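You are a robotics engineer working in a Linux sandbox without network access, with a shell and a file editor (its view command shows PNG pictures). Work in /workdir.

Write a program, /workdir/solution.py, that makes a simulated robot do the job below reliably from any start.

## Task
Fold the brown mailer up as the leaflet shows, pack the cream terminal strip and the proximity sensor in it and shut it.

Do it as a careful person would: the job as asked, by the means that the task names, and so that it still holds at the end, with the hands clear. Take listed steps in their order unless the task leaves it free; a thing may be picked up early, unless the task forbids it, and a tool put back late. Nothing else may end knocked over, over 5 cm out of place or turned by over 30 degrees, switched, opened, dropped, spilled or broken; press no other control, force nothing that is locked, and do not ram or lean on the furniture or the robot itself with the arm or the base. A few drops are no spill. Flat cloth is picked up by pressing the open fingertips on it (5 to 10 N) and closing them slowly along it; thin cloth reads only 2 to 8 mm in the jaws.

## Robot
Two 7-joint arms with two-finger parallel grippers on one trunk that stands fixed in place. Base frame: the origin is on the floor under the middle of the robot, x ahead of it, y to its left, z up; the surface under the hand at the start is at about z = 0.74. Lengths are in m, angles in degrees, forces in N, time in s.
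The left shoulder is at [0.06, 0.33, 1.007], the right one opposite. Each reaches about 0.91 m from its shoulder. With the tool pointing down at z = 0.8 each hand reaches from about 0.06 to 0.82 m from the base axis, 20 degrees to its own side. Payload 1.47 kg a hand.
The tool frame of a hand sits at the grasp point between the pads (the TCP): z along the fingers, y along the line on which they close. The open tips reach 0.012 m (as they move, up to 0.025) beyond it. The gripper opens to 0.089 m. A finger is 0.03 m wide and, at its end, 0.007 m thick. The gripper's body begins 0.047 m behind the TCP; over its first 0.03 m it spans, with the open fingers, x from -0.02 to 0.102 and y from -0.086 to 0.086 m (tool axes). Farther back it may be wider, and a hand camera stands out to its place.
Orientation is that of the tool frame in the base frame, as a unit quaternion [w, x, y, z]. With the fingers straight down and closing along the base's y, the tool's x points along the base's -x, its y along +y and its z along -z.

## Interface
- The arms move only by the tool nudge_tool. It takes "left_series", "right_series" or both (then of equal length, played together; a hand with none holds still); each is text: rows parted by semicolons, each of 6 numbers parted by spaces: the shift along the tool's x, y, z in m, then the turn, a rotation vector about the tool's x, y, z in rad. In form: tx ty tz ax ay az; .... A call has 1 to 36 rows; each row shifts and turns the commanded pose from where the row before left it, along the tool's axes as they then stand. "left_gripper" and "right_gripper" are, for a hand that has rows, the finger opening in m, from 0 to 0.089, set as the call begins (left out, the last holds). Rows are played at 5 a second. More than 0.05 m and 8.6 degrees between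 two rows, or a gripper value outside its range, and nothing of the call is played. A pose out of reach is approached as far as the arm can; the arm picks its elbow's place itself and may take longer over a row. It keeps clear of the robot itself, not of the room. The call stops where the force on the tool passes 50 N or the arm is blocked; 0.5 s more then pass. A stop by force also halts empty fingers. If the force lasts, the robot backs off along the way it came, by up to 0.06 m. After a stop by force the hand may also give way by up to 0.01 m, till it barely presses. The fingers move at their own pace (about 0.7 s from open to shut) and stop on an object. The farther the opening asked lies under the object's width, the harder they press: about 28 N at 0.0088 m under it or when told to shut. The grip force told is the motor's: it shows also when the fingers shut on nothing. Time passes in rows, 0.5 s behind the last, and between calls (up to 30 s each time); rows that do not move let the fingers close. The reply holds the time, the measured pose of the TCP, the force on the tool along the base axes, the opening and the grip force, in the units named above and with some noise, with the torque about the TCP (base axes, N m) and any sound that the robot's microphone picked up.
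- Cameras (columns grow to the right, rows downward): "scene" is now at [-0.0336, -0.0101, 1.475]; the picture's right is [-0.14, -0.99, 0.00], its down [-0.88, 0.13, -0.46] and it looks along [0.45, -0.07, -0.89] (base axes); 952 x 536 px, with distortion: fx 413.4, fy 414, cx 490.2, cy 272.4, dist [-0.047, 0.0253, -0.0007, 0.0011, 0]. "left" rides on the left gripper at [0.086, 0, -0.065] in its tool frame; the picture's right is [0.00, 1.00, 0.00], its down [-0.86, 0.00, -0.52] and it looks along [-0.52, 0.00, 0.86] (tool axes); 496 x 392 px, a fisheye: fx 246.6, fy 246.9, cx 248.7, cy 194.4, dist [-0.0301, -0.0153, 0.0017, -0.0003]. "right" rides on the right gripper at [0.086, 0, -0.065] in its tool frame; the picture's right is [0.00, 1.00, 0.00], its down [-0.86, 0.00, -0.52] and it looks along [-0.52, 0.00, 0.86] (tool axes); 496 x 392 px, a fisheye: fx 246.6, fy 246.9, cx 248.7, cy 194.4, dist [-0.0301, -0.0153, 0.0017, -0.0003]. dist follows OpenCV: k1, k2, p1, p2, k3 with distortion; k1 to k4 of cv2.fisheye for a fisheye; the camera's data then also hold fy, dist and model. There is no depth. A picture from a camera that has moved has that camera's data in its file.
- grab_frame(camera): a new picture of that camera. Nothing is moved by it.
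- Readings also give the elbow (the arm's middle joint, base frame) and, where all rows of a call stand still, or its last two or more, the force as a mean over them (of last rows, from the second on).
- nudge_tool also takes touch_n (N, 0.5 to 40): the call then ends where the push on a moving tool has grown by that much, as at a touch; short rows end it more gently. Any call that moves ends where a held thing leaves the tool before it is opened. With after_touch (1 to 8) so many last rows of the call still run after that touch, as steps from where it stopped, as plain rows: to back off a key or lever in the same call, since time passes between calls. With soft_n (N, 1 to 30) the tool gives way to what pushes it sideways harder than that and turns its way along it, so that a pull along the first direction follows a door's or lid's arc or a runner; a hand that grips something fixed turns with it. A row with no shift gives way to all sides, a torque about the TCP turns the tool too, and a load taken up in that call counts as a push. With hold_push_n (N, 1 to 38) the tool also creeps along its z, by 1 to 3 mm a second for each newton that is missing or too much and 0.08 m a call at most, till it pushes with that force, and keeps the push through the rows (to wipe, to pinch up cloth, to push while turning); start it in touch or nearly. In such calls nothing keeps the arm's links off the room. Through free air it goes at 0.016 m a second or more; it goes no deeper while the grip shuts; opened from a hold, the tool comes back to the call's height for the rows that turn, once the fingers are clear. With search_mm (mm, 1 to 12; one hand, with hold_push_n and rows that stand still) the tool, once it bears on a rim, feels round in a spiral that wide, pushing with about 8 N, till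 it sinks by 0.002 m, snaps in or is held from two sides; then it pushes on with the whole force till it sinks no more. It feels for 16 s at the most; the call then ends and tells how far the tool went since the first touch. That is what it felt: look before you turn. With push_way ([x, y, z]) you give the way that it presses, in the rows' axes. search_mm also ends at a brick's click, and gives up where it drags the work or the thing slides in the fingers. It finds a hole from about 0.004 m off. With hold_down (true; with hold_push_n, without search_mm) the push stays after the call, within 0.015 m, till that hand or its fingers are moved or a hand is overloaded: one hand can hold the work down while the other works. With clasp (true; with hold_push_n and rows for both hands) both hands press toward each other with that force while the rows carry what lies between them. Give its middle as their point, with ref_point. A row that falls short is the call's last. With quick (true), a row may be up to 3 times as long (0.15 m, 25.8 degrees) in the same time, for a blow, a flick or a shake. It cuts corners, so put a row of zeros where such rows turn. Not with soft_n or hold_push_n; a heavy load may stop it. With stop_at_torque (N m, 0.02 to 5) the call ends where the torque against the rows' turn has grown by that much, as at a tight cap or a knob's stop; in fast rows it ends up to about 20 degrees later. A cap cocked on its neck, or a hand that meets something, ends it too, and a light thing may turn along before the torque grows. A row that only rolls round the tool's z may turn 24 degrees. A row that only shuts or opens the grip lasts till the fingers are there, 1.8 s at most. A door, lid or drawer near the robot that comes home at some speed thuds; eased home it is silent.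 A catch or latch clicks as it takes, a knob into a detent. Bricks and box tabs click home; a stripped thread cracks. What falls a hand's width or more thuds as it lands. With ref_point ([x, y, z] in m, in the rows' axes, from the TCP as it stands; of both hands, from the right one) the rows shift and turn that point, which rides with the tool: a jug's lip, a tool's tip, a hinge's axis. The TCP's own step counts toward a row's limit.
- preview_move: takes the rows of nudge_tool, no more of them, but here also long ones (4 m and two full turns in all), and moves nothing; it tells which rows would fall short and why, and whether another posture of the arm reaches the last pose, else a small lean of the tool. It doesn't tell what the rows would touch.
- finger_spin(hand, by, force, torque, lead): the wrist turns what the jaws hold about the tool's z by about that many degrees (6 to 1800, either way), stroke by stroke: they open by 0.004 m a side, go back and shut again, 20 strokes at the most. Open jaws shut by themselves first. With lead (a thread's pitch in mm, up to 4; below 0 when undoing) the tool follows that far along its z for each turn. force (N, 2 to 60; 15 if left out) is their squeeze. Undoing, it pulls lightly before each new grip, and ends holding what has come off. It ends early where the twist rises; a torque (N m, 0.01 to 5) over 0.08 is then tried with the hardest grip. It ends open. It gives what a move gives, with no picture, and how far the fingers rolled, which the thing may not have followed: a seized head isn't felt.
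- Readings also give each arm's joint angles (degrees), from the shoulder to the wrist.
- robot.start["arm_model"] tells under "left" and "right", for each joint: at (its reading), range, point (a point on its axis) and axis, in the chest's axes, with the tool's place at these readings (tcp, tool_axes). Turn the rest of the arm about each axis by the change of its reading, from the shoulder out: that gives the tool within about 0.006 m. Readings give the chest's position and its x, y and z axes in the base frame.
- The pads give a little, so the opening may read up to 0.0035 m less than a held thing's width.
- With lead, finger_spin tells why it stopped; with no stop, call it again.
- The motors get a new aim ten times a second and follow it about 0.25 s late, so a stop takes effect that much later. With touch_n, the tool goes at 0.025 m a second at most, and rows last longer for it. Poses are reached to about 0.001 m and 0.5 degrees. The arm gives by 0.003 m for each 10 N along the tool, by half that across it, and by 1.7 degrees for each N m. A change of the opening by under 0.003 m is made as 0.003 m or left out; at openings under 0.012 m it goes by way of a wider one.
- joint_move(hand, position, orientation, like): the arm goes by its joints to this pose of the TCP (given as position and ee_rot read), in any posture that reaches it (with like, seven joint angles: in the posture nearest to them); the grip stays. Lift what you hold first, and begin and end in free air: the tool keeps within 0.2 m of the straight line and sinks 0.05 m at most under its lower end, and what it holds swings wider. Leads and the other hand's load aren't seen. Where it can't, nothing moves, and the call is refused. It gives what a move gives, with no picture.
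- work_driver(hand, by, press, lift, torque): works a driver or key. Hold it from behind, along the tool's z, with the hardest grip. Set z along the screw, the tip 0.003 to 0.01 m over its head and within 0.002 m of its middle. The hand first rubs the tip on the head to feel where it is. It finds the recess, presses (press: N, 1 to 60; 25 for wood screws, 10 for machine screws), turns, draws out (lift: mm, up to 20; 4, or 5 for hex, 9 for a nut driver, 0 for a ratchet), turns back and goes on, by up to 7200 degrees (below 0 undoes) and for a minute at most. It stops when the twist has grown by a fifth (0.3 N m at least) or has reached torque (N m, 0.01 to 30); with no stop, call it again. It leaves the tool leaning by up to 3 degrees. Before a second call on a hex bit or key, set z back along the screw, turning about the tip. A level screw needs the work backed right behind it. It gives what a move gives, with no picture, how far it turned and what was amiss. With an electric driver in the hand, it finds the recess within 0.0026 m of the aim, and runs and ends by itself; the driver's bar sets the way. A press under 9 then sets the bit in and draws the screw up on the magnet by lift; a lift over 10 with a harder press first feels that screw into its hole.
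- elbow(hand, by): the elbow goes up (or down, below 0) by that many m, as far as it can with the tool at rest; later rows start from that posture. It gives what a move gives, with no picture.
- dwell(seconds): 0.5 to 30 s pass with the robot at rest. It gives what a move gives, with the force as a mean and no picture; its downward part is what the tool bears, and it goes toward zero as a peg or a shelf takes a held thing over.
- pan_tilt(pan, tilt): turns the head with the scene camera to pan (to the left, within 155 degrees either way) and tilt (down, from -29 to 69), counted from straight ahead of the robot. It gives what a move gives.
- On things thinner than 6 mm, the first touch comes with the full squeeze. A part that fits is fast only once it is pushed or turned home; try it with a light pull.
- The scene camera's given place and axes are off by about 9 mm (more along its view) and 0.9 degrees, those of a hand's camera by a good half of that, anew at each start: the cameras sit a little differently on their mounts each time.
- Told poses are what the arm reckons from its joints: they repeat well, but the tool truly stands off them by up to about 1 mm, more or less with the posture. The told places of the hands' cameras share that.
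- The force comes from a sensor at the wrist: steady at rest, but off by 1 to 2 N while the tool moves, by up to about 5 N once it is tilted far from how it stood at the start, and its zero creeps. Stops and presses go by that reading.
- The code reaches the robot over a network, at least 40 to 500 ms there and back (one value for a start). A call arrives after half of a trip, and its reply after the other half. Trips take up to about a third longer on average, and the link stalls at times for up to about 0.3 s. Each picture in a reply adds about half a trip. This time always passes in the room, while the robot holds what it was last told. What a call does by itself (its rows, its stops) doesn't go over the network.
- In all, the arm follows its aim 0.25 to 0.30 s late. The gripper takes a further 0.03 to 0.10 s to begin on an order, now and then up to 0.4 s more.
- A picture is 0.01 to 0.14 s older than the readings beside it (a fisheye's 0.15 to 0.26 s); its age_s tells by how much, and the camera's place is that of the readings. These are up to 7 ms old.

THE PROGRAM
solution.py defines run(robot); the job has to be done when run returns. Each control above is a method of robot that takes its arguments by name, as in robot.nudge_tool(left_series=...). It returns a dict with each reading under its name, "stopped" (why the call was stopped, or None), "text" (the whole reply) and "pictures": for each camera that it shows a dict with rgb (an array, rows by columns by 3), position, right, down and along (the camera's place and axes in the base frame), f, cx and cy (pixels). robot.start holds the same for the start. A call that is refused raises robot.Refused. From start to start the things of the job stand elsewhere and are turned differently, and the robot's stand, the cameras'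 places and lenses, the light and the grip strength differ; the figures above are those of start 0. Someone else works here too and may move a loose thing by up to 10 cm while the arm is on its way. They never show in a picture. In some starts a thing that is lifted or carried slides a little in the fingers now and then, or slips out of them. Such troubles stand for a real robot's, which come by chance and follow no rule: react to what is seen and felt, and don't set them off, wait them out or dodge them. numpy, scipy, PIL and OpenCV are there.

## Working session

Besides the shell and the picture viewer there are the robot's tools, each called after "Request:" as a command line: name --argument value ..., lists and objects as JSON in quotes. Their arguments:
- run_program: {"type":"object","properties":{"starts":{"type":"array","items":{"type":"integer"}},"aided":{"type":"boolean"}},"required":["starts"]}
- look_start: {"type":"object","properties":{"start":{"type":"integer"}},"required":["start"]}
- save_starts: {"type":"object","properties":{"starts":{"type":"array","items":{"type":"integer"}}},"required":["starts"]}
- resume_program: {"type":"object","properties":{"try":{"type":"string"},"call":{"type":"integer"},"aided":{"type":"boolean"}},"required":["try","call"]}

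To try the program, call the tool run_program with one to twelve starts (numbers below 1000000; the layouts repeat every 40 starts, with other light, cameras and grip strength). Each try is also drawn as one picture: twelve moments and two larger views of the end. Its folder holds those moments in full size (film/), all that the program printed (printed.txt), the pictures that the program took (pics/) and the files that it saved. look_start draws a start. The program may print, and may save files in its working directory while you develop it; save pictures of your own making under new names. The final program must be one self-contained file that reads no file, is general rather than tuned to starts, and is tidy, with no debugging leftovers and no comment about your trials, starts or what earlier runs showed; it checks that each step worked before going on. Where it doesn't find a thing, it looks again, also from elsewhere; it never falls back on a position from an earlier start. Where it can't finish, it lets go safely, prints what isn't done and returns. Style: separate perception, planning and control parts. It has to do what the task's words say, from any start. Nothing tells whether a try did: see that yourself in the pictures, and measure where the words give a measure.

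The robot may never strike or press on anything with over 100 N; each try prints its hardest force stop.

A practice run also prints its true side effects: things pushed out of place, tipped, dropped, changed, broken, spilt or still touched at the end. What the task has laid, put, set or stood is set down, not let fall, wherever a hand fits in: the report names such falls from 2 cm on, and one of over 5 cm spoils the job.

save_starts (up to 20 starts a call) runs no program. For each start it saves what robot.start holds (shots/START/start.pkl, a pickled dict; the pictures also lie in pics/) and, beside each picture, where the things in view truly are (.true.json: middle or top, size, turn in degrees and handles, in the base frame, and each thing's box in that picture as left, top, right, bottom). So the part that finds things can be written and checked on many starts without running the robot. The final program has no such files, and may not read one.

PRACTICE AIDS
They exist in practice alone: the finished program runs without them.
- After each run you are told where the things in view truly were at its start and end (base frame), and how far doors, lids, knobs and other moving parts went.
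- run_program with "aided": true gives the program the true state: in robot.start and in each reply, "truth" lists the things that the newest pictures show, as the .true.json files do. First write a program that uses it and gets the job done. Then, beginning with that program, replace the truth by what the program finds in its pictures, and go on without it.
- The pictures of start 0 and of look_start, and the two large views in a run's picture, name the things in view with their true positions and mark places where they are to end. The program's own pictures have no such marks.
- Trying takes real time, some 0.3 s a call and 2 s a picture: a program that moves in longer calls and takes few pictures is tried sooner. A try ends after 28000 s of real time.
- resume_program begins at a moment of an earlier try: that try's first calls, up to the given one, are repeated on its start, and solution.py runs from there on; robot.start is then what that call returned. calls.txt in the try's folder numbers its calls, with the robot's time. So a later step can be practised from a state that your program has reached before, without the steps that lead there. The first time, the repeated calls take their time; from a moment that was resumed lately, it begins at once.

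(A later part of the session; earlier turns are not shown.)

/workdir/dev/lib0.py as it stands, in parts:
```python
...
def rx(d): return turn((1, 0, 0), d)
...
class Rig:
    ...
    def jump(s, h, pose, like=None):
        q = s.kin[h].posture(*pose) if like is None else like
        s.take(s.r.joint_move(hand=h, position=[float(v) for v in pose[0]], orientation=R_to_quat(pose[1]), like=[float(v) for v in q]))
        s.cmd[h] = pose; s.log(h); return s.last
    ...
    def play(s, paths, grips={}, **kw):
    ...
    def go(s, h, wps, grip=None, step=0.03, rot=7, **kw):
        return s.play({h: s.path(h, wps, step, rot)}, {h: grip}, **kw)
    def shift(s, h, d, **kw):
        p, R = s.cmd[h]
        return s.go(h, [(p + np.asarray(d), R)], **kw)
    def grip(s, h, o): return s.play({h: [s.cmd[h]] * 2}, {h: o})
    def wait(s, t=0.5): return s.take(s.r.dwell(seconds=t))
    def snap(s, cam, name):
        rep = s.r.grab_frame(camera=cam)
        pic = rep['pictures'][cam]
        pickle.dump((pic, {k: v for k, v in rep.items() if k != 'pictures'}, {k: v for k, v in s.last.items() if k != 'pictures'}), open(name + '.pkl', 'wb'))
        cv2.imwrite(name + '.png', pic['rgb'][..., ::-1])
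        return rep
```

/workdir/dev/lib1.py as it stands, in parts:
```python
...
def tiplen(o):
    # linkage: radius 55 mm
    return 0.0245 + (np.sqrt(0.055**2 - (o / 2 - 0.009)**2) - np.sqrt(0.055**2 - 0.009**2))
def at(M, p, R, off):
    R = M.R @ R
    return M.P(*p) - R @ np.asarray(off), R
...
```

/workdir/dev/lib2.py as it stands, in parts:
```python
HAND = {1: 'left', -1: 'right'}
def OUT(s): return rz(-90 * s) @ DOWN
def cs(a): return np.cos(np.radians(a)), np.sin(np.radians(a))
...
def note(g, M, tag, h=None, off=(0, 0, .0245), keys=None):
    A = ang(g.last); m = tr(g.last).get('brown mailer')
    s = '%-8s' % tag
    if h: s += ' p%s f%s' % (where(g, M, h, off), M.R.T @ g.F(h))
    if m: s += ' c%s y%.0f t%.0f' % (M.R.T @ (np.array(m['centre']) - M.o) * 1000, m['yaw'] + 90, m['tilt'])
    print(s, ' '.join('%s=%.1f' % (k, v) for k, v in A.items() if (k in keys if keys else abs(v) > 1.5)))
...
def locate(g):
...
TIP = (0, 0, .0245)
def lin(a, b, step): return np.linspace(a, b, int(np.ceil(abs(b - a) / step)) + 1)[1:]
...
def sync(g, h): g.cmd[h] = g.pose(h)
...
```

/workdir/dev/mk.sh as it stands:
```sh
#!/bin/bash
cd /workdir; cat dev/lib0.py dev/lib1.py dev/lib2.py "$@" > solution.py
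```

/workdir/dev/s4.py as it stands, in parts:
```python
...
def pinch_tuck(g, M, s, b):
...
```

```bash
cd /workdir; cut -c1-220 dev/lib1.py; cat dev/lib2.py dev/s1.py dev/s2.py dev/s3.py dev/s4.py dev/e.py
```

```text
SHORT = {'front wall':'F','back wall':'B','left front ear':'lfe','right front ear':'rfe','left back ear':'lbe','right back ear':'rbe','left outer wall':'lo','right outer wall':'ro','left wall top':'lt','right wall top':'
def tr(rep):
    return {t['name']: t for t in rep.get('truth', [])}
def show(rep, tag=''):
    T = tr(rep); m = T.get('brown mailer')
    print(tag, 't=%s' % rep.get('time_s'), (m['centre'], m['yaw'], m['tilt']) if m else None, ' '.join('%s=%.0f' % (v, T['brown mailer ' + k]['now']) for k, v in SHORT.items() if 'brown mailer ' + k in T))
class Frame:
    def __init__(s, rep):
        m = tr(rep)['brown mailer']
        s.o = np.array([m['centre'][0], m['centre'][1], 0.74]); s.R = rz(m['yaw'] + 90)
    def P(s, x, y, z): return s.o + s.R @ np.array([x, y, z]) / 1000.
    def tip(s, p, R, L=0.024):
        R = s.R @ R
        return s.P(*p) - L * R[:, 2], R
RL = rz(-90) @ DOWN
RR = rz(90) @ DOWN
def tipof(g, M, h, L=0.024, cmd=False):
    p, R = g.cmd[h] if cmd else g.pose(h)
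    return M.R.T @ (p + L * R[:, 2] - M.o) * 1000
def hold(g, M, h, x, y, R, f=0.005):
    g.go(h, [M.tip((x, y, 20), R)])
    g.go(h, [M.tip((x, y, -2), R)], step=0.003, touch_n=3)
    g.shift(h, [0, 0, -f])
def tiplen(o):
    # linkage: radius 55 mm
    return 0.0245 + (np.sqrt(0.055**2 - (o / 2 - 0.009)**2) - np.sqrt(0.055**2 - 0.009**2))
def at(M, p, R, off):
    R = M.R @ R
    return M.P(*p) - R @ np.asarray(off), R
def where(g, M, h, off):
    p, R = g.pose(h)
    return M.R.T @ (p + R @ np.asarray(off) - M.o) * 1000
def hold(g, M, h, x, y, R, f=15, z=3):
    g.go(h, [M.tip((x, y, z + 17), R)])
    g.go(h, [M.tip((x, y, z - 5), R)], step=0.003, touch_n=3)
    way = [float(v) for v in g.cmd[h][1].T @ [0, 0, -1]]
    g.play({h: [g.cmd[h]] * 6}, hold_push_n=f, push_way=way, hold_down=True)
    g.cmd[h] = g.pose(h)
MODEL = b'\x80\x04\x95[\x07\x00\x00\x00\x00\x00\x00}\x94(\x8c\tarm_model\x94}\x94(\x8c\x04left\x94}\x94(\x8c\x02at\x94]\x94(G@F1\xeb\x85\x1e\xb8RG\xc02\x0f\\(\xf5\xc2\x8fG\xc0\x1fG\xae\x14z\xe1HG@]\xc6fffffG\xc0\x03\xc2\
def hold(g, M, h, x, y, R, f=15, z=3, bias=(0, 0)):
    g.go(h, [M.tip((x, y, z + 17), R)])
    g.go(h, [M.tip((x, y, z - 5), R)], step=0.003, touch_n=3)
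    way = [float(v) for v in g.cmd[h][1].T @ [0, 0, -1]]
    g.play({h: [g.cmd[h]] * 5}, hold_push_n=f, push_way=way, hold_down=True)
    want = M.R @ np.r_[bias, 0]
    for i in range(3):
        d = (g.F(h) - want) * [1, 1, 0]
        if np.linalg.norm(d) < 2: break
        p, R = g.cmd[h]
        g.play({h: [(p + d / 4000, R)] * 4}, hold_push_n=f, push_way=way, hold_down=True)
    g.cmd[h] = g.pose(h)

HAND = {1: 'left', -1: 'right'}
def OUT(s): return rz(-90 * s) @ DOWN
def cs(a): return np.cos(np.radians(a)), np.sin(np.radians(a))
def way_of(g, M, h, d): return [float(v) for v in g.cmd[h][1].T @ M.R @ unit(d)]
def ang(rep):
    T = tr(rep); return {v: T['brown mailer ' + k]['now'] for k, v in SHORT.items() if 'brown mailer ' + k in T}
def note(g, M, tag, h=None, off=(0, 0, .0245), keys=None):
    A = ang(g.last); m = tr(g.last).get('brown mailer')
    s = '%-8s' % tag
    if h: s += ' p%s f%s' % (where(g, M, h, off), M.R.T @ g.F(h))
    if m: s += ' c%s y%.0f t%.0f' % (M.R.T @ (np.array(m['centre']) - M.o) * 1000, m['yaw'] + 90, m['tilt'])
    print(s, ' '.join('%s=%.1f' % (k, v) for k, v in A.items() if (k in keys if keys else abs(v) > 1.5)))
PIV = {'front wall': (-56.5, 0), 'back wall': (56.5, 0), 'left outer wall': (0, 93.3), 'right outer wall': (0, -93.3)}
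def locate(g):
    T = tr(g.r.grab_frame(camera='scene'))
    a, b = [], []
    for k, v in PIV.items():
        if 'brown mailer ' + k in T: a.append(v); b.append(T['brown mailer ' + k]['pivot'][:2])
    if 'brown mailer' in T: a.append((0, 0)); b.append(T['brown mailer']['centre'][:2])
    a = np.array(a) / 1000; b = np.array(b); a0 = a - a.mean(0); b0 = b - b.mean(0)
    yaw = np.degrees(np.arctan2((a0[:, 0] * b0[:, 1] - a0[:, 1] * b0[:, 0]).sum(), (a0 * b0).sum()))
    if len(a) < 4:
        ax = [np.degrees(np.arctan2(T['brown mailer ' + k]['axis'][1], T['brown mailer ' + k]['axis'][0])) - d for k, d in (('front wall', 90), ('back wall', -90), ('left outer wall', 0), ('right outer wall', 180)) if 'brown mailer ' + k in T]
        yaw = np.mean([(v + 180) % 360 - 180 for v in ax])
    M = Frame.__new__(Frame); M.R = rz(yaw); M.o = np.r_[b.mean(0) - M.R[:2, :2] @ a.mean(0), 0.74]
    M.ang = {v: T['brown mailer ' + k]['now'] for k, v in SHORT.items() if 'brown mailer ' + k in T}
    print('locate', M.o[:2] * 1000, '%.1f' % yaw, len(a), ' '.join('%s=%.1f' % (k, v) for k, v in M.ang.items() if abs(v) > 1.5))
    return M
TIP = (0, 0, .0245)
def lin(a, b, step): return np.linspace(a, b, int(np.ceil(abs(b - a) / step)) + 1)[1:]
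def unhold(g, h, d=0.03):
    p, R = g.pose(h); g.cmd[h] = p, R
    g.go(h, [(p - R[:, 2] * d, R)])
def sync(g, h): g.cmd[h] = g.pose(h)
def unhold(g, h, d=0.03):
    sync(g, h); p, R = g.cmd[h]
    g.go(h, [(p - R[:, 2] * d, R)] ); sync(g, h)

def lift_base(g, M, s=1):
    A, B = HAND[s], HAND[-s]
    o = 0.04
    g.grip(B, 0); g.grip(A, o)
    H = rx(s * 20) @ ry(32) @ OUT(-s)
    W = ry(-5) @ OUT(s); off = [0, -s * o / 2, tiplen(o)]
    y = s * 26
    g.jump(B, M.tip((100, -s * 40, 130), H))
    g.jump(A, at(M, (-125, y, 100), W, off))
    hold(g, M, B, 97, s * 10, H, 25, z=8)
    note(g, M, 'held', B)
    g.go(A, [at(M, (-124, y, 12), W, off)])
    g.go(A, [at(M, (-124, y, -5), W, off)], step=0.002, touch_n=2)
    z0 = where(g, M, A, off)[2]
    g.go(A, [at(M, (-117.5, y, z0 + .3), W, off)], step=0.002)
    N = 5
    g.play({A: [g.cmd[A]] * 5}, hold_push_n=N, push_way=way_of(g, M, A, (1, 0, 0))); note(g, M, 'seat', A, off)
    def pt(a, r=173.5):
        c, sn = cs(a); return M.R @ np.array([-r * c, 0, r * sn]) / 1000
    for a0, a1, n in ((0, 10, 10), (10, 24, 11), (24, 38, 10), (38, 52, 10), (52, 66, 10)):
        p, R = g.cmd[A]; c, sn = cs((a0 + a1) / 2 + 4)
        g.play({A: [(p + pt(a) - pt(a0), R) for a in np.linspace(a0, a1, n + 1)[1:]]}, hold_push_n=N, push_way=way_of(g, M, A, (c, 0, -sn)))
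        note(g, M, 'up %d' % a1, A, off)
    p, R = g.cmd[A]; c, sn = cs(58)
    g.play({A: [(p + pt(a) - pt(66), R) for a in np.linspace(66, 46, 10)[1:]]}, hold_push_n=3, push_way=way_of(g, M, A, (c, 0, -sn))); note(g, M, 'back', A, off)
    g.cmd[A] = g.pose(A)
    g.shift(A, M.R @ [-0.02, 0, 0.005]); note(g, M, 'free', A, off)

def over_front(g, M, s, top=141):
    A = HAND[s]; o = 0.04
    W = rx(-s * 10) @ ry(-5) @ OUT(s); off = [0, -s * o / 2, tiplen(o)]; y = -s * 18
    def pt(a, r=46):
        c, sn = cs(a); return at(M, (-56.5 - max(r * c, 61 * c) - 1.5 * sn, y, 1.5 + r * sn - 1.5 * c), W, off)
    g.go(A, [at(M, (-108, y, 90), W, off), at(M, (-108, y, 34), W, off)], grip=o)
    g.play({A: [pt(a) for a in lin(45, top, 4)] + [pt(top)] * 2}); note(g, M, 'front', A, off)
    g.wait(14); note(g, M, 'w', A, off)
    g.play({A: [pt(a) for a in lin(top, 90, 5)] + [at(M, (-72, y, 50), W, off), at(M, (-75, y, 75), W, off), at(M, (-75, y, 100), W, off)]}); note(g, M, 'rest', A, off)

def over_back(g, M, s, top=141):
    A = HAND[s]; y = s * 0
    def pt(a, r, lean, t=8):
        c, sn = cs(a); return at(M, (56.5 + r * c + t * sn, y, 1.5 + r * sn - min(t * c, 4 * c)), rx(-s * 10) @ ry(lean) @ OUT(s), TIP)
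    W = rx(-s * 10) @ OUT(s)
    def edge(a, lean):
        c, sn = cs(a); return at(M, (56.5 + 229.5 * c + 13, y, 229.5 * sn - 26), rx(-s * 10) @ ry(lean) @ OUT(s), TIP)
    g.go(A, [at(M, (-75, y, 250), W, TIP), at(M, (215, y, 250), W, TIP), edge(46, 0)], grip=0)
    g.play({A: [edge(a, max(0, a - 70) / 2) for a in lin(46, 100, 3)]}); note(g, M, 'edge', A)
    g.go(A, [pt(106, 180, 24), pt(106, 120, 24)], step=0.008); note(g, M, 'mid', A)
    g.go(A, [pt(106, 52, 24)], step=0.008); note(g, M, 'low', A)
    g.play({A: [pt(a, 52, 24 - (a - 106) / 2, 8 - (a - 106) / 12) for a in lin(106, top, 3)]}); note(g, M, 'top', A)
    g.wait(14); note(g, M, 'w', A)
    g.play({A: [pt(a, 52, 24 - (a - 106) / 2, 8 - (a - 106) / 12) for a in lin(top, 106, 4)] + [pt(a, 52 + (106 - a), 24 + (106 - a) * .7) for a in lin(106, 76, 4)]}); note(g, M, 'rest', A)

def pinch_front(g, M, s, y=25, lean=20, be=90):
    A = HAND[s]
    def pin(be, r):
        c, sn = cs(be); return at(M, (-56.5 - r * c, s * y, 1.5 + r * sn), ry(be - 90) @ rx(-s * lean) @ OUT(s), TIP)
    f = M.ang.get('F', 83)
    g.go(A, [pin(f, 110)], grip=0.03)
    g.go(A, [pin(f, 30)], step=0.015)
    g.grip(A, 0); note(g, M, 'pinch', A)
    g.go(A, [pin(be, 29.5)], rot=3); note(g, M, 'hold', A)
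    return pin

def fold_ear(g, M, s, e, top=140):
    # e=-1 front, +1 back
    A = HAND[s]
    def pt(a, r=38):
        c, sn = cs(a)
        fore = e * (10 - 25 * np.clip(a, 0, 140) / 140)
        R = ry(fore) @ rx(-s * 30) @ OUT(s)
        n = np.array([e * c, s * sn, 0])
        t = 1.5 + abs(n @ R[:, 0]) * 15 + abs(n @ R[:, 1]) * 7
        p = np.array([e * (56.5 - r * sn), s * (90 + r * c), 17]) + t * n
        return at(M, p, R, TIP)
    p, R = pt(-25)
    out = M.R @ [0, s * .05, .04]
    g.go(A, [(p + out + [0, 0, .03], R), (p + out, R)], grip=0)
    g.go(A, [(p, R)], step=.015, touch_n=6); note(g, M, 'behind', A)
    a0 = -25
    for a1 in (45, 90, top):
        g.play({A: [pt(a) for a in lin(a0, a1, 6)]}, touch_n=12); note(g, M, 'ear %d' % a1, A); a0 = a1
    g.wait(12); note(g, M, 'w', A)
    g.play({A: [pt(a) for a in lin(top, 55, 8)]}); note(g, M, 'rest', A)
    g.shift(A, out + [0, 0, .03])

def carry(g, M, s, o, yaw):
    A = HAND[s]; p, R = g.cmd[A]
    N = Frame.__new__(Frame); N.o = np.r_[o, 0.74]; N.R = rz(yaw)
    T = N.R @ M.R.T; up = np.array([0, 0, .003])
    q = N.o + T @ (p - M.o)
    g.go(A, [(p + up, R), (q + up, T @ R), (q, T @ R)], step=0.01, rot=3); note(g, N, 'carried', A)
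    return N

def SIDE(s, lean, yaw=0, pitch=0): return rz(s * yaw) @ rx(-s * lean) @ ry(-pitch) @ DOWN
CORN = np.array([(x, y, z) for x in (-15, 15) for y, z in ((-4, 0), (4, 0), (-7, -4), (7, -4))], float)
def ear_pose(M, s, e, a, R, wall, r=30, z=26):
    c, sn = cs(a); W = ry(e * (90 - wall))
    n = W @ [e * c, s * sn, 0]; d = W @ [-e * sn, s * c, 0]
    t = 1.5 - (CORN @ R.T @ n).min()
    return at(M, np.array([e * 56.5, 0, 1.5]) + W @ [0, s * 90, z] + r * d + t * n, R, TIP)
def fold_ear(g, M, s, e, wall, top=148):
    A = HAND[s]; R = SIDE(s, 55, 15 if e > 0 else 0)
    pt = lambda a: ear_pose(M, s, e, a, R, wall)
    p, Q = pt(-20); out = M.R @ [0, s * .05, .02]
    g.go(A, [(p + out, Q), (p, Q)], grip=0, step=.02); note(g, M, 'behind', A)
    g.play({A: [pt(a) for a in lin(-20, top, 6)]}); note(g, M, 'ear', A)
    g.wait(12); note(g, M, 'w', A)
    g.play({A: [pt(a) for a in lin(top, 70, 8)]}); note(g, M, 'rest', A)
    g.shift(A, M.R @ [0, s * .06, .02])


def rolled(M, s, pose, a, y=140):
    c = M.P(0, -s * y, 3); T = M.R @ rx(s * a) @ M.R.T
    return c + T @ (pose[0] - c), T @ pose[1]
def pinch_tuck(g, M, s, b):
    A = HAND[s]
    def pin(be, r, y=40):
        c, sn = cs(be); return at(M, (56.5 + r * c, s * y, 1.5 + r * sn), ry(90 - be) @ rx(-s * 20) @ OUT(s), TIP)
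    g.go(A, [at(M, (-40, s * 40, 270), rx(-s * 20) @ OUT(s), TIP), pin(b, 265)], grip=0.07)
    g.go(A, [pin(b, 200)], step=.015)
    g.grip(A, 0); note(g, M, 'pinch', A)
    g.play({A: [pin(a, 200) for a in lin(b, 91, 2)]})
    g.shift(A, [0, 0, -.002]); note(g, M, 'press', A)
def raise_side(g, M, s, piv=140, roll=9):
    A, B = HAND[s], HAND[-s]
    fing = lambda y, z, lean: at(M, (-5, s * y, z), SIDE(s, lean, 0, 10), TIP)
    g.go(A, [fing(250, 70, 55), fing(250, 30, 55)], grip=0); base = g.cmd[B]
    g.play({B: [rolled(M, s, base, a, piv) for a in lin(0, roll, 1.5)]}); note(g, M, 'rolled', B)
    g.go(A, [fing(196, 32, 55), fing(194, 45, 55)], step=.01)
    g.play({B: [rolled(M, s, base, a, piv) for a in lin(roll, 0, 1.5)]}); note(g, M, 'back', B)
    g.go(A, [fing(172, 77, 55), fing(140, 98, 50)], step=.008); note(g, M, 'arc', A)
def roll_in(g, M, s):
    A = HAND[s]
    def jaw(y, z, lean, o): return at(M, (-5, s * y, z), SIDE(s, lean, 0, 10), [0, -s * o / 2, tiplen(o)])
    o = .06
    g.go(A, [jaw(142, 98, 50, o)], grip=o, step=.006)
    g.go(A, [jaw(97, 110, 42, o), jaw(68, 104, 34, o), jaw(50, 88, 27, o), jaw(42, 68, 20, o)], step=.006); note(g, M, 'flat', A)
    g.wait(10); note(g, M, 'w', A)
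    for o, y, z, lean in ((.06, 41, 52, 18), (.05, 48, 40, 12), (.035, 61, 28, 6), (.022, 74, 20, 0), (.004, 88, 21, 0)):
        g.go(A, [jaw(y, z, lean, o)], grip=o, step=.004); note(g, M, 'roll %.0f' % (1000 * g.last[A + '_opening']), A)
    for i in range(2):
        g.grip(A, .018); g.grip(A, .004); g.wait(1); note(g, M, 'sq %.1f' % (1000 * g.last[A + '_opening']), A)
        if g.last[A + '_opening'] < .0105: break
    g.grip(A, .022); note(g, M, 'open', A)
    P = lambda z: at(M, (0, s * 89.8, z), SIDE(s, 0, 0, 10), TIP)
    g.go(A, [P(85)]); g.grip(A, 0); note(g, M, 'above', A)
    g.go(A, [P(60)], step=.002, touch_n=20); note(g, M, 'top', A)
    g.go(A, [P(100)]); sync(g, A); note(g, M, 'away', A)

def run(robot):
    g = Rig(robot); g.quiet = True
    M = locate(g)
    s = 1; A, B = HAND[s], HAND[-s]
    sync(g, A); sync(g, B)
    g.shift(B, [-.04, -.05, .06])
    g.jump(B, at(M, (-56.5, -25, 130), rx(20) @ OUT(-1), TIP))
    pinch_front(g, M, -s, be=89)
    g.grip(A, .05); g.shift(A, [0, .03, .07]); g.shift(A, [-.03, .17, -.03]); note(g, M, 'free', A)
    g.jump(A, at(M, (40, s * 220, 120), SIDE(s, 55, 15), TIP))
    fold_ear(g, M, s, 1, 88)
    fold_ear(g, M, s, -1, 89)
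    raise_side(g, M, s, 95, 10)
    roll_in(g, M, s)
    g.grip(B, .03); g.shift(B, [0, -.03, .1]); g.wait(5)
    locate(g); print(g.last['left_joint angles'])
```

```bash
cd /workdir; tail -5 runs/035_start6/calls.txt; tail -12 runs/035_start6/printed.txt | cut -c1-250; ls runs/035_start6 runs/035_start6/film; cat dev/geo.py | cut -c1-200; cat dev/cam.py
```

```text
222 791.2 s nudge_tool
223 792.5 s nudge_tool
224 794.1 s nudge_tool
225 799.8 s dwell
226 800.0 s grab_frame
roll 35  p[-4.8 78.3 26.6] f[-0.5 -0.7  1.7] c[-0.4 -0.1  2. ] y0 t0 F=89.1 B=89.3 lfe=89.8 rfe=89.5 lbe=89.8 lo=90.3 ro=89.6 lt=99.2 rt=80.5 li=46.3 ri=98.8
roll 25  p[-4.1 82.5 25.1] f[-1.1 -2.2  8.8] c[-0.4 -0.1  2. ] y0 t0 F=89.1 B=89.3 lfe=89.7 rfe=89.5 lbe=89.7 lo=90.2 ro=89.6 lt=99.0 rt=80.5 li=60.3 ri=98.8
roll 23  p[-4.5 85.3 25.4] f[-0.5 -4.8  6.7] c[-0.4  0.9  1. ] y0 t0 F=89.1 lfe=89.4 rfe=89.5 lbe=89.5 rbe=89.5 lo=89.1 ro=89.6 lt=94.9 rt=80.5 li=67.2 ri=98.8
sq 18.7  p[-4.4 85.8 25.9] f[0.  1.6 2.8] c[-0.4 -0.1  2. ] y0 t0 F=89.1 lfe=89.4 rfe=89.5 lbe=89.4 rbe=89.5 lo=89.0 ro=89.6 lt=82.2 rt=80.5 li=85.3 ri=98.8
sq 13.2  p[-4.2 86.9 25.3] f[ 0.1  3.6 -0.1] c[-0.4 -2.1  2. ] y0 t0 F=89.2 lfe=89.5 rfe=89.5 lbe=89.5 rbe=89.5 lo=89.6 ro=89.6 lt=70.7 rt=80.5 li=104.2 ri=98.8
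open     p[-4.5 85.3 25.4] f[0.3 0.3 0. ] c[-0.4 -0.1  2. ] y0 t0 F=89.1 lfe=89.5 rfe=89.5 lbe=89.5 rbe=89.5 lo=89.6 ro=89.6 lt=79.5 rt=80.5 li=99.8 ri=98.8
above    p[-0.2 89.4 85.6] f[0.3 0.5 0.1] c[-0.4 -0.1  2. ] y0 t0 F=89.1 lfe=89.5 rfe=89.5 lbe=89.5 rbe=89.5 lo=89.6 ro=89.6 lt=80.2 rt=80.5 li=99.0 ri=98.8
   ! heard: click, click
top      p[ 0.5 88.1 68.1] f[-5.8  0.6 16. ] c[-0.4 -0.1  2. ] y0 t0 F=89.1 lfe=89.7 rfe=89.5 lbe=89.7 rbe=89.5 lo=90.2 ro=89.6 lt=80.3 rt=80.5 li=99.0 ri=98.8
away     p[  0.9  89.8 100.4] f[ 0.6 -0.1 -0.1] c[-1.4 -0.1  2. ] y0 t0 F=89.1 lfe=89.5 rfe=89.5 lbe=89.5 rbe=89.5 lo=89.6 ro=89.6 lt=80.3 rt=80.5 li=98.9 ri=98.8
locate [465.7 -42. ] 0.0 3 lfe=89.5 rfe=89.5 lbe=89.5 lo=89.6 ro=89.6 lt=80.3 rt=80.5 li=98.9 ri=98.8
[114.7, 57.6, -89.6, 123.8, 63.5, 62.6, 175.0]
runs/035_start6:
calls.txt
film
film.png
pics
printed.txt
solution.py

runs/035_start6/film:
00_641s.png
01_666s.png
02_666s.png
03_667s.png
04_708s.png
05_708s.png
06_746s.png
07_746s.png
08_785s.png
09_800s.png
10_800s.png
11_800s.png
import numpy as np, cv2
exec(open('/workdir/dev/lib0.py').read().split('class Kin')[0])
def _side(s):
    n = 'l' if s > 0 else 'r'
    m = lambda P: [(x, s * y) for x, y in P]
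    return {
     n + 'fe': ('F', (0, s * 90), (s, 0), m([(-59.5, 90), (-59.5, 140), (-99, 140), (-113, 117), (-116, 90)])),
     n + 'be': ('B', (0, s * 90), (s, 0), m([(59.5, 90), (59.5, 140), (99, 140), (113, 117), (116, 90)])),
     n + 'o': ('base', (0, s * 93.3), (s, 0), m([(-56, 93.3), (56, 93.3), (56, 156.3), (-56, 156.3)])),
     n + 't': (n + 'o', (0, s * 156.3), (s, 0), m([(-54, 156.3), (54, 156.3), (54, 163.2), (-54, 163.2)])),
     n + 'i': (n + 't', (0, s * 163.2), (s, 0), m([(-52, 163.2), (52, 163.2), (49, 223), (-49, 223)])),
     n + 'w': ('lid', (0, s * 82), (s, 0), m([(123, 82), (220, 82), (202, 134), (158, 134)]))}
PAN = {'base': (None, None, None, [(-56.5, -93.3), (56.5, -93.3), (56.5, 93.3), (-56.5, 93.3)]),
       'F': ('base', (-56.5, 0), (0, 1), [(-56.5, -90), (-117.3, -90), (-117.3, 90), (-56.5, 90)]),
       'B': ('base', (56.5, 0), (0, -1), [(56.5, -90), (119.3, -90), (119.3, 90), (56.5, 90)]),
       'lid': ('B', (119.3, 0), (0, -1), [(119.3, -82), (229, -82), (229, 82), (119.3, 82)]),
       'tuck': ('lid', (229, 0), (0, -1), [(229, -78), (275, -78), (286, -66), (286, 66), (275, 78), (229, 78)]),
       **_side(1), **_side(-1)}
def poses(A, base=None):
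    T = {'base': base or (np.eye(3), np.zeros(3))}
    for k, (par, pv, ax, _) in PAN.items():
        if par:
            R, t = T[par]; Q = turn((*ax, 0), A.get(k, 0)); c = np.array([*pv, 1.5])
            T[k] = R @ Q, t + R @ (c - Q @ c)
    return T
def _box(x, y, z, st=3.):
    g = [np.linspace(a, b, int(abs(b - a) / st) + 2) for a, b in (x, y, z)]
    G = np.stack(np.meshgrid(*g, indexing='ij'), -1); m = np.ones(G.shape[:3], bool); m[1:-1, 1:-1, 1:-1] = False
    return G[m]
def _prism(poly, ax, w, st=3.):
    out = []
    for a, b in zip(poly, poly[1:] + poly[:1]):
        a, b = np.array(a, float), np.array(b, float)
        for u in np.linspace(0, 1, int(np.linalg.norm(b - a) / st) + 2):
            p = a + u * (b - a)
            for v in np.linspace(-w, w, int(2 * w / st) + 2): out.append((p[0], v, p[1]) if ax == 'y' else (v, p[0], p[1]))
    return np.array(out)
def _cyl(r, z0, z1):
    return np.array([(r * np.cos(a), r * np.sin(a), z) for a in np.linspace(0, 6.28, 48) for z in np.arange(z0, z1, 5.)])
def tipl(o): return 24.5 + (np.sqrt(55**2 - (o / 2 - 9)**2) - np.sqrt(55**2 - 81))
_G = {}
def gripper(o):
    if o in _G: return _G[o]
    L = tipl(o); h = o / 2; u = o / 89.
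    f = _prism([(h, L), (h + 4, L), (h + 7, L - 4), (h + 7, L - 10), (h + 12.5, L - 10), (h + 12.5, L - 40), (h, L - 40)], 'x', 15, 2.)
    el = (50 + 36 * np.sin(u * 1.5), -36 - 28 * u ** 1.5)
    k = _prism([(h + 2, L - 40), (h + 13, L - 40), (h + 24, L - 54 + 4 * u), el, (el[0], el[1] - 11), (45, -47 - 30 * u), (8 + 25 * u, -47)], 'x', 14)
    mir = np.array([1, -1, 1])
    _G[o] = {'f+': f, 'f-': f * mir, 'link': np.vstack([k, k * mir]),
        'body': np.vstack([_box((-25, 25), (-50, 50), (-47, -80), 4), _box((-33, 33), (-50, 50), (-80, -150), 5)]),
        'block': _box((-57, -32), (-19, 19), (-118, -77)),
        'cam': np.vstack([_prism([(70, -73), (88, -63), (95, -63), (109, -85), (89, -96)], 'y', 20), _prism([(35, -123), (80, -94), (74, -85), (35, -110)], 'y', 15)]),
        'wrist': np.vstack([_cyl(40, -192, -150), _cyl(46, -290, -192)])}
    return _G[o]
def pdist(P, poly):
    poly = np.array(poly, float); q = P[:, :2]; d = np.full(len(P), 1e9); ins = np.ones(len(P), bool)
    e = np.roll(poly, -1, 0) - poly; sg = np.sign((poly[:, 0] * e[:, 1] - poly[:, 1] * e[:, 0]).sum())
    for a, v in zip(poly, e):
        w = q - a; t = np.clip(w @ v / (v @ v), 0, 1); d = np.minimum(d, np.linalg.norm(w - t[:, None] * v, axis=1))
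        ins &= sg * (v[0] * w[:, 1] - v[1] * w[:, 0]) >= 0
    dz = abs(P[:, 2] - 1.5) - 1.5
    return np.where(ins, dz, np.hypot(d, np.maximum(dz, 0)))
def world(tcp, R, o): return {k: v @ R.T + tcp for k, v in gripper(o).items()}
def clear(tcp, R, o, A, n=4, base=None, other=None):
    T = poses(A, base); out = []
    for k, P in world(tcp, R, o).items():
        out.append((P[:, 2].min(), k, 'table', P[P[:, 2].argmin()]))
        for name, (Q, t) in T.items():
            d = pdist((P - t) @ Q, PAN[name][3]); i = d.argmin(); out.append((d[i], k, name, P[i]))
        if other is not None:
            from scipy.spatial import cKDTree
            d = cKDTree(np.vstack(list(world(*other).values()))).query(P)[0]; out.append((d.min(), k, 'other', P[d.argmin()]))
    out.sort(key=lambda v: v[0]); return out[:n]
def say(tag, c): print(tag, ' | '.join('%s-%s %.0f @%s' % (k, n, d, np.round(p).astype(int)) if i == 0 else '%s-%s %.0f' % (k, n, d) for i, (d, k, n, p) in enumerate(c)))
def OUT(s): return rz(-90 * s) @ DOWN
def cs(a): return np.cos(np.radians(a)), np.sin(np.radians(a))
def tcp(p, R, off=(0, 0, 24.5)): return np.array(p, float) - R @ np.array(off, float)
def draw(name, scenes):
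    rows = []
    for A, hands in scenes:
        ims = []
        for ex, ey in (((0, -1, 0), (-1, 0, 0)), ((0, -1, 0), (0, 0, -1)), ((1, 0, 0), (0, 0, -1))):
            im = np.full((400, 480, 3), 255, np.uint8); B = np.array([ex, ey]).T; c = np.array([240, 200 if ey[2] == 0 else 380])
            for h in hands:
                for k, P in world(*h).items():
                    q = (P @ B + c).astype(int); q = q[(q[:, 0] >= 0) & (q[:, 0] < 480) & (q[:, 1] >= 0) & (q[:, 1] < 400)]; im[q[:, 1], q[:, 0]] = (90, 90, 90) if k[0] != 'f' else (200, 0, 0)
            for k, (Q, t) in poses(A).items():
                P = np.c_[PAN[k][3], np.full(len(PAN[k][3]), 1.5)] @ Q.T + t
                cv2.polylines(im, [(P @ B + c).astype(np.int32)], True, (0, 100, 200), 1, cv2.LINE_AA)
            ims.append(im)
        rows.append(np.hstack(ims))
    cv2.imwrite(name, np.vstack(rows))
import numpy as np, cv2, pickle
def project(pic, P):
    P=np.asarray(P,float); d=P-pic['position']
    x=d@pic['right']; y=d@pic['down']; z=d@pic['along']; k=pic['dist']
    if pic['model']=='fisheye':
        r=np.hypot(x,y)+1e-12; t=np.arctan2(r,z); t2=t*t
        s=t*(1+t2*(k[0]+t2*(k[1]+t2*(k[2]+t2*k[3]))))/r
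        u,v=x*s,y*s
    else:
        a,b=x/z,y/z; r2=a*a+b*b; s=1+r2*(k[0]+r2*(k[1]+r2*k[4]))
        u=a*s+2*k[2]*a*b+k[3]*(r2+2*a*a); v=b*s+k[2]*(r2+2*b*b)+2*k[3]*a*b
    return np.stack([u*pic['f']+pic['cx'],v*pic['fy']+pic['cy']],-1)
def plane_view(pic, origin, ex, ey, ur, vr, res):
    u=np.arange(ur[0],ur[1],res*np.sign(ur[1]-ur[0])); v=np.arange(vr[0],vr[1],res*np.sign(vr[1]-vr[0]))
    U,V=np.meshgrid(u,v)
    P=np.asarray(origin)+U[...,None]*np.asarray(ex)+V[...,None]*np.asarray(ey)
    m=project(pic,P).astype(np.float32)
    return cv2.remap(np.ascontiguousarray(pic['rgb'][...,::-1]),m[...,0],m[...,1],cv2.INTER_CUBIC),u,v
def grid(im,u,v,step=0.01,lab=5):
    im=im.copy(); ov=im.copy()
    for k in range(int(np.ceil(u.min()/step)),int(u.max()/step)+1):
        i=int(np.argmin(abs(u-k*step))); cv2.line(ov,(i,0),(i,len(v)),(0,255,255) if k%lab==0 else (255,255,255),1)
        if k%lab==0: cv2.putText(im,'%d'%round(k*step*1000),(i+2,12),0,.45,(0,255,0),1); cv2.putText(ov,'%d'%round(k*step*1000),(i+2,12),0,.45,(0,255,0),1)
    for k in range(int(np.ceil(v.min()/step)),int(v.max()/step)+1):
        i=int(np.argmin(abs(v-k*step))); cv2.line(ov,(0,i),(len(u),i),(0,255,255) if k%lab==0 else (255,255,255),1)
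        if k%lab==0: cv2.putText(im,'%d'%round(k*step*1000),(2,i-2),0,.45,(0,255,0),1); cv2.putText(ov,'%d'%round(k*step*1000),(2,i-2),0,.45,(0,255,0),1)
    return cv2.addWeighted(im,.8,ov,.2,0)
def gam(im,g=0.7): return (255*(im/255.)**g).astype(np.uint8)
```

View /workdir/start0/pics/000_scene.png

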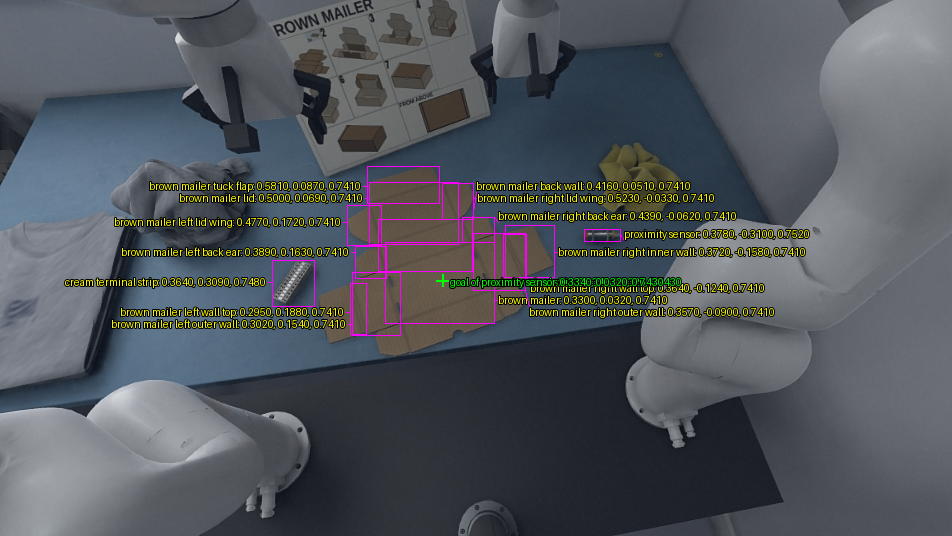

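View /workdir/runs/035_start6/film.png

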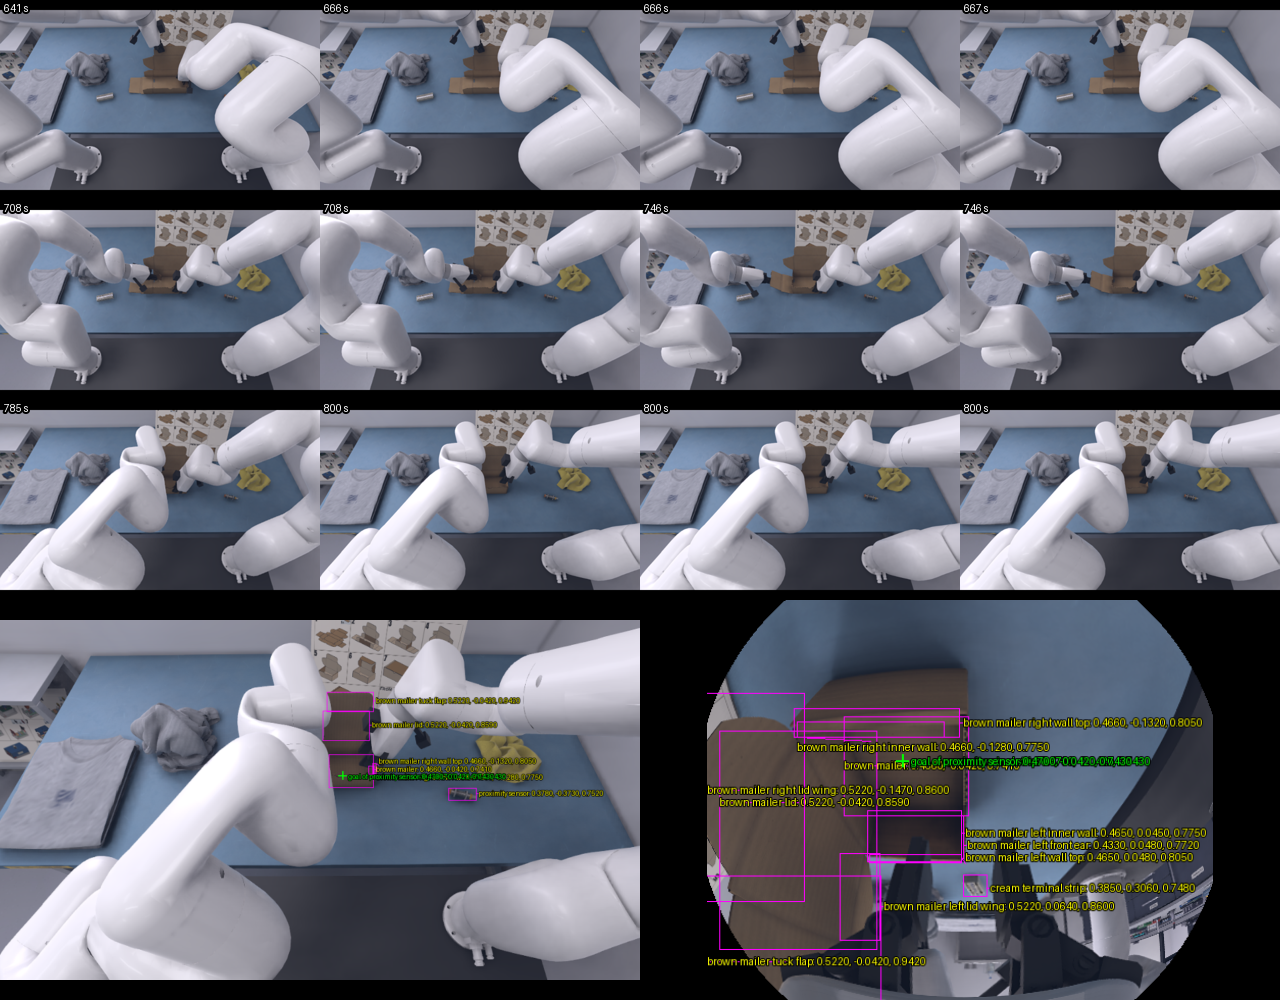

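```bash
cd /workdir; ls v pics | head -80; python3 -c "
import json
d=json.load(open('shots/6/pics/000_scene.true.json'))
for t in (d if isinstance(d,list) else d.get('things',d)):
    if any(k in t['name'] for k in ('lid','tuck','strip','sensor')) or t['name']=='brown mailer': print(t)
"
```

```text
pics:

v:
a.png
b.png
c.png
d.png
leafs.png
m0.png
m1.png
m2.png
m3.png
m4.png
{'name': 'brown mailer', 'centre': [0.385, -0.051, 0.741], 'size': [0.186, 0.113, 0.003], 'yaw': -93.0, 'tilt': 0, 'foot_top_z': [0.74, 0.743], 'box': [456, 232, 562, 290]}
{'name': 'cream terminal strip', 'centre': [0.385, 0.306, 0.748], 'size': [0.088, 0.03, 0.016], 'yaw': -76.0, 'tilt': 0, 'foot_top_z': [0.74, 0.756], 'box': [287, 245, 339, 273]}
{'name': 'proximity sensor', 'centre': [0.378, -0.373, 0.752], 'size': [0.071, 0.028, 0.024], 'yaw': -107.0, 'tilt': 0, 'foot_top_z': [0.74, 0.764], 'box': [667, 250, 708, 268]}
```

```bash
cd /workdir; cat > dev/s5.py <<'E'

def WING(s, lean=78): return rx(-s * lean) @ OUT(-s)
FC = np.array([(x, y, z) for x in (-15, 15) for y, z in ((0, 0), (4, 0), (7, -4))], float)
def wing_pose(M, s, a, o, r=40, z=123):
    c, sn = cs(a); R = WING(s)
    d = np.array([-sn, s * c, 0]); n = np.array([c, s * sn, 0])
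    t = 1.5 - ((FC * [1, s, 1]) @ R.T @ n).min()
    return at(M, np.array([56.5, s * 82, z]) + r * d + t * n, R, [0, s * o / 2, tiplen(o)])
def fold_wing(g, M, s):
    A = HAND[s]; o = .056
    p, R = wing_pose(M, s, -20, o)
    g.grip(A, o)
    g.jump(A, (p + M.R @ [0, s * .07, .05], R)); print(g.last[A + '_joint angles'])
    g.go(A, [(p + M.R @ [0, s * .04, .0], R), (p, R)]); note(g, M, 'behind', A, keys=KL)
    a0 = -20
    for a1 in (20, 60, 100, 135):
        g.play({A: [wing_pose(M, s, a, o) for a in lin(a0, a1, 5)]}); note(g, M, 'wing %d' % a1, A, keys=KL); a0 = a1
    for o, x in ((.036, 50), (.02, 52), (.003, 55)):
        g.go(A, [at(M, (x, s * 48, 123), R0(M, s), [0, 0, tiplen(o)])], grip=o, step=.005); note(g, M, 'sq %.1f' % (1000 * g.last[A + '_opening']), A, keys=KL)
def R0(M, s): return WING(s)
KL = ('B', 'lid', 'tuck', 'lw', 'rw')
E
cat > dev/e.py <<'E'

def run(robot):
    g = Rig(robot); g.quiet = True
    M = locate(g)
    sync(g, 'left'); sync(g, 'right')
    g.shift('right', [0, -.10, .06]); g.shift('left', [-.03, .12, .1])
    g.jump('left', at(M, (-40, 140, 270), rx(-20) @ OUT(1), TIP))
    pinch_tuck(g, M, 1, 89.3)
    fold_wing(g, M, -1)
    g.wait(2)
    g.grip('left', .05); sync(g, 'left'); g.shift('left', [0, .03, .08]);  g.shift('left', [0, .15, 0]); note(g, M, 'let go', 'right', keys=KL)
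    fold_wing(g, M, 1)
    g.snap('scene', 'a'); g.snap('left', 'b')
    g.wait(12); note(g, M, 'w', 'right', keys=KL)
E
cut -c1-700 dev/lib1.py | head -1; dev/mk.sh dev/s1.py dev/s2.py dev/s3.py dev/s4.py dev/s5.py dev/e.py
```

```text
SHORT = {'front wall':'F','back wall':'B','left front ear':'lfe','right front ear':'rfe','left back ear':'lbe','right back ear':'rbe','left outer wall':'lo','right outer wall':'ro','left wall top':'lt','right wall top':'rt','left inner wall':'li','right inner wall':'ri','lid':'lid','left lid wing':'lw','right lid wing':'rw','tuck flap':'tuck'}
```

Request:
resume_program --try "035_start6" --call 226 --aided true

```text
start 6: the program ran to its end; ended at 881 s after 36 calls; force stops 0; side effects: spares box lid is still touched; spares box right dust is still touched; spares box left dust is still touched; picture: runs/036_start6/film.png
truly, at the start (base frame, m): brown mailer middle [0.385, -0.051, 0.741], turned -93.0 degrees; cream terminal strip middle [0.385, 0.306, 0.748], turned -76.0 degrees; brown mailer inside top [0.389, -0.051, 0.743], turned -93.0 degrees; proximity sensor middle [0.378, -0.373, 0.752], turned -107.0 degrees; brown mailer left wall top middle [0.392, 0.109, 0.741], turned to 0.0 degrees (shut 90.0, open 0.0); brown mailer left outer wall middle [0.391, 0.074, 0.741], turned to -0.0 degrees (shut 90.0, open 0.0); brown mailer left inner wall middle [0.394, 0.143, 0.741], turned to 0.0 degrees (shut 90.0, open 0.0); brown mailer left front ear middle [0.304, 0.068, 0.741], turned to -0.0 degrees (shut 90.0, open 0.0); brown mailer left back ear middle [0.477, 0.06, 0.741], turned to 0.0 degrees (shut 90.0, open 0.0); brown mailer right inner wall middle [0.376, -0.245, 0.741],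 turned to 0.0 degrees (shut 90.0, open 0.0); brown mailer right wall top middle [0.378, -0.211, 0.741], turned to 0.0 degrees (shut 90.0, open 0.0); brown mailer right outer wall middle [0.379, -0.176, 0.741], turned to -0.0 degrees (shut 90.0, open 0.0); brown mailer right back ear middle [0.466, -0.17, 0.741], turned to 0.0 degrees (shut 90.0, open 0.0); brown mailer right front ear middle [0.293, -0.162, 0.741], turned to -0.0 degrees (shut 90.0, open 0.0); brown mailer front wall middle [0.297, -0.047, 0.741], turned to 0.0 degrees (shut 90.0, open 0.0); brown mailer back wall middle [0.473, -0.055, 0.741], turned to -0.0 degrees (shut 90.0, open 0.0)
truly, at the end (base frame, m): brown mailer middle [0.465, -0.042, 0.742], turned -90.0 degrees; cream terminal strip middle [0.385, 0.306, 0.748], turned -76.0 degrees; brown mailer inside top [0.469, -0.042, 0.743], turned -90.0 degrees; proximity sensor middle [0.378, -0.373, 0.752], turned -107.0 degrees; brown mailer right lid wing middle [0.519, -0.101, 0.86], turned to 172.0 degrees (shut 90.0, open 0.0); brown mailer left lid wing middle [0.519, 0.017, 0.86], turned to 172.0 degrees (shut 90.0, open 0.0); brown mailer lid middle [0.522, -0.042, 0.86], turned to -0.7 degrees (shut 90.0, open 0.0); brown mailer right wall top middle [0.465, -0.132, 0.805], turned to 80.5 degrees (shut 90.0, open 0.0); brown mailer left wall top middle [0.464, 0.048, 0.805], turned to 84.0 degrees (shut 90.0, open 0.0); brown mailer right back ear middle [0.497, -0.132, 0.772], turned to 89.5 degrees (shut 90.0, open 0.0); brown mailer tuck flap middle [0.523, -0.042, 0.942], turned to 1.5 degrees (shut 90.0, open 0.0); brown mailer right inner wall middle [0.465, -0.128, 0.775], turned to 98.8 degrees (shut 90.0, open 0.0); brown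 mailer left inner wall middle [0.464, 0.045, 0.775], turned to 95.4 degrees (shut 90.0, open 0.0); brown mailer left outer wall middle [0.464, 0.052, 0.774], turned to 89.6 degrees (shut 90.0, open 0.0); brown mailer right outer wall middle [0.465, -0.135, 0.773], turned to 89.6 degrees (shut 90.0, open 0.0); brown mailer back wall middle [0.521, -0.042, 0.773], turned to 90.1 degrees (shut 90.0, open 0.0)
truly, parts that move: brown mailer left wall top turns from 90 (shut) to 0 (open) degrees: 0 at the start, 0 to 99.4 on the way, 84 at the end; brown mailer left outer wall turns from 90 (shut) to 0 (open) degrees: -0 at the start, -0 to 90.4 on the way, 89.6 at the end; brown mailer left inner wall turns from 90 (shut) to 0 (open) degrees: 0 at the start, 0 to 110.2 on the way, 95.4 at the end; brown mailer left front ear turns from 90 (shut) to 0 (open) degrees: -0 at the start, -1 to 145.1 on the way, 89.5 at the end; brown mailer left back ear turns from 90 (shut) to 0 (open) degrees: 0 at the start, -1.1 to 147.2 on the way, 89.5 at the end; brown mailer right inner wall turns from 90 (shut) to 0 (open) degrees: 0 at the start, 0 to 98.8 on the way, 98.8 at the end; brown mailer right wall top turns from 90 (shut) to 0 (open) degrees: 0 at the start, 0 to 80.5 on the way, 80.5 at the end; brown mailer right outer wall turns from 90 (shut) to 0 (open) degrees: -0 at the start, -0 to 89.6 on the way, 89.6 at the end
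-42.6] 0.6 3 F=89.3 lfe=89.5 rfe=89.5 lbe=89.5 lo=89.6 lt=83.9 rt=80.5 li=95.4 ri=98.8
pinch    p[ 59.6  40.4 201.1] f[0.1 0.3 0.1] c[-0.5 -0.4  2. ] y1 t0 B=89.4 rfe=89.5 lbe=89.5 lo=89.6 ro=89.6 lt=83.9 rt=80.5 li=95.4 ri=98.8
press    p[ 53.8  39.6 201.1] f[0.  0.1 2.5] c[-2.5 -1.4  2. ] y1 t0 B=89.5 rfe=89.5 lbe=89.5 lo=89.6 ro=89.6 lt=83.9 rt=80.5 li=95.4 ri=98.8
[-28.3, 33.5, 12.9, 104.8, 63.9, 88.3, -138.1]
behind   p[ 107.9 -114.4  122.2] f[-2.4 -0.4 -1.1] c[-2.5 -1.4  2. ] y1 t0 B=89.7 lid=0.5 lw=0.1 rw=1.4 tuck=0.7
wing 20  p[  78.5 -119.6  122.6] f[-0.5 -0.7 -0.1] c[-4.5 -0.4  1. ] y0 t0 B=89.9 lid=0.3 lw=0.1 rw=18.2 tuck=0.5
wing 60  p[  52.8 -105.8  122.4] f[-1.2 -2.4 -1.9] c[-4.5 -0.4  2. ] y0 t0 B=89.9 lid=0.0 lw=0.1 rw=50.5 tuck=0.6
wing 100 p[ 44.6 -77.8 122.8] f[-1.6 -2.2 -0.9] c[-4.5  0.6  2. ] y0 t0 B=89.9 lid=-0.3 lw=0.1 rw=97.8 tuck=1.1
wing 135 p[ 53.5 -53.8 122.5] f[-3.1 -1.5 -1. ] c[-4.5  0.6  2. ] y1 t0 B=89.9 lid=-0.3 lw=0.1 rw=135.0 tuck=1.7
sq 36.5  p[ 49.4 -48.  123.7] f[-3.2 -1.5 -1.3] c[-2.5 -0.4  2. ] y1 t1 B=89.9 lid=0.6 lw=0.1 rw=147.4 tuck=1.2
sq 20.5  p[ 51.6 -48.8 123.3] f[-4.1 -0.1 -0.8] c[-0.5 -1.4  2. ] y1 t0 B=89.9 lid=0.8 lw=0.1 rw=159.2 tuck=0.6
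sq 8.0   p[ 54.1 -48.5 123.3] f[-4.4 -1.7 -0.4] c[-1.5 -1.4  2. ] y1 t0 B=90.1 lid=-0.0 lw=0.1 rw=172.0 tuck=1.5
let go   p[ 55.1 -48.1 123.3] f[-2.6 -0.5 -1.1] c[-0.5  0.6  2. ] y0 t0 B=90.1 lid=-0.4 lw=0.1 rw=172.0 tuck=1.5
[-21.5, 29.5, 15.7, 111.8, 71.7, 79.6, -139.0]
behind   p[107.5 113.3 123.1] f[ 0.   1.  -0.3] c[-0.5  0.6  2. ] y0 t0 B=90.1 lid=-0.4 lw=0.1 rw=172.0 tuck=1.5
wing 20  p[ 78.2 119.9 122.6] f[ 2.   0.4 -0.5] c[-3.5 -1.4  2. ] y2 t0 B=90.1 lid=-0.7 lw=16.6 rw=172.0 tuck=1.5
wing 60  p[ 52.9 105.5 122.6] f[ 1.2  2.7 -0.6] c[-1.5 -2.4  2. ] y2 t0 B=90.1 lid=-0.6 lw=47.4 rw=172.0 tuck=1.5
wing 100 p[ 44.3  77.5 122.5] f[ 1.   3.1 -0.7] c[-1.5 -1.4  2. ] y2 t0 B=90.1 lid=-0.6 lw=96.0 rw=172.0 tuck=1.5
wing 135 p[ 53.2  54.  122.7] f[-0.5  2.4 -0.3] c[-0.5 -0.4  2. ] y1 t0 B=90.1 lid=-0.6 lw=132.2 rw=172.0 tuck=1.5
sq 36.0  p[ 49.8  48.6 122.4] f[-0.8  2.4 -0.3] c[1.5 1.6 2. ] y-2 t0 B=90.1 lid=-0.5 lw=142.8 rw=172.0 tuck=1.5
sq 20.8  p[ 51.3  48.7 123.3] f[-0.7  0.9 -1.2] c[1.5 2.6 2. ] y-1 t0 B=90.1 lid=-0.5 lw=154.7 rw=172.0 tuck=1.5
sq 8.0   p[ 54.7  48.7 123.1] f[-0.2  0.6 -0.5] c[-0.5  1.6  2. ] y0 t0 B=90.1 lid=-0.7 lw=172.0 rw=172.0 tuck=1.5
w        p[ 55.1 -48.1 123.6] f[-1.9 -0.3 -0.3] c[-0.5  0.6  2. ] y0 t0 lid=-0.7 lw=172.0 rw=172.0 tuck=1.5
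```

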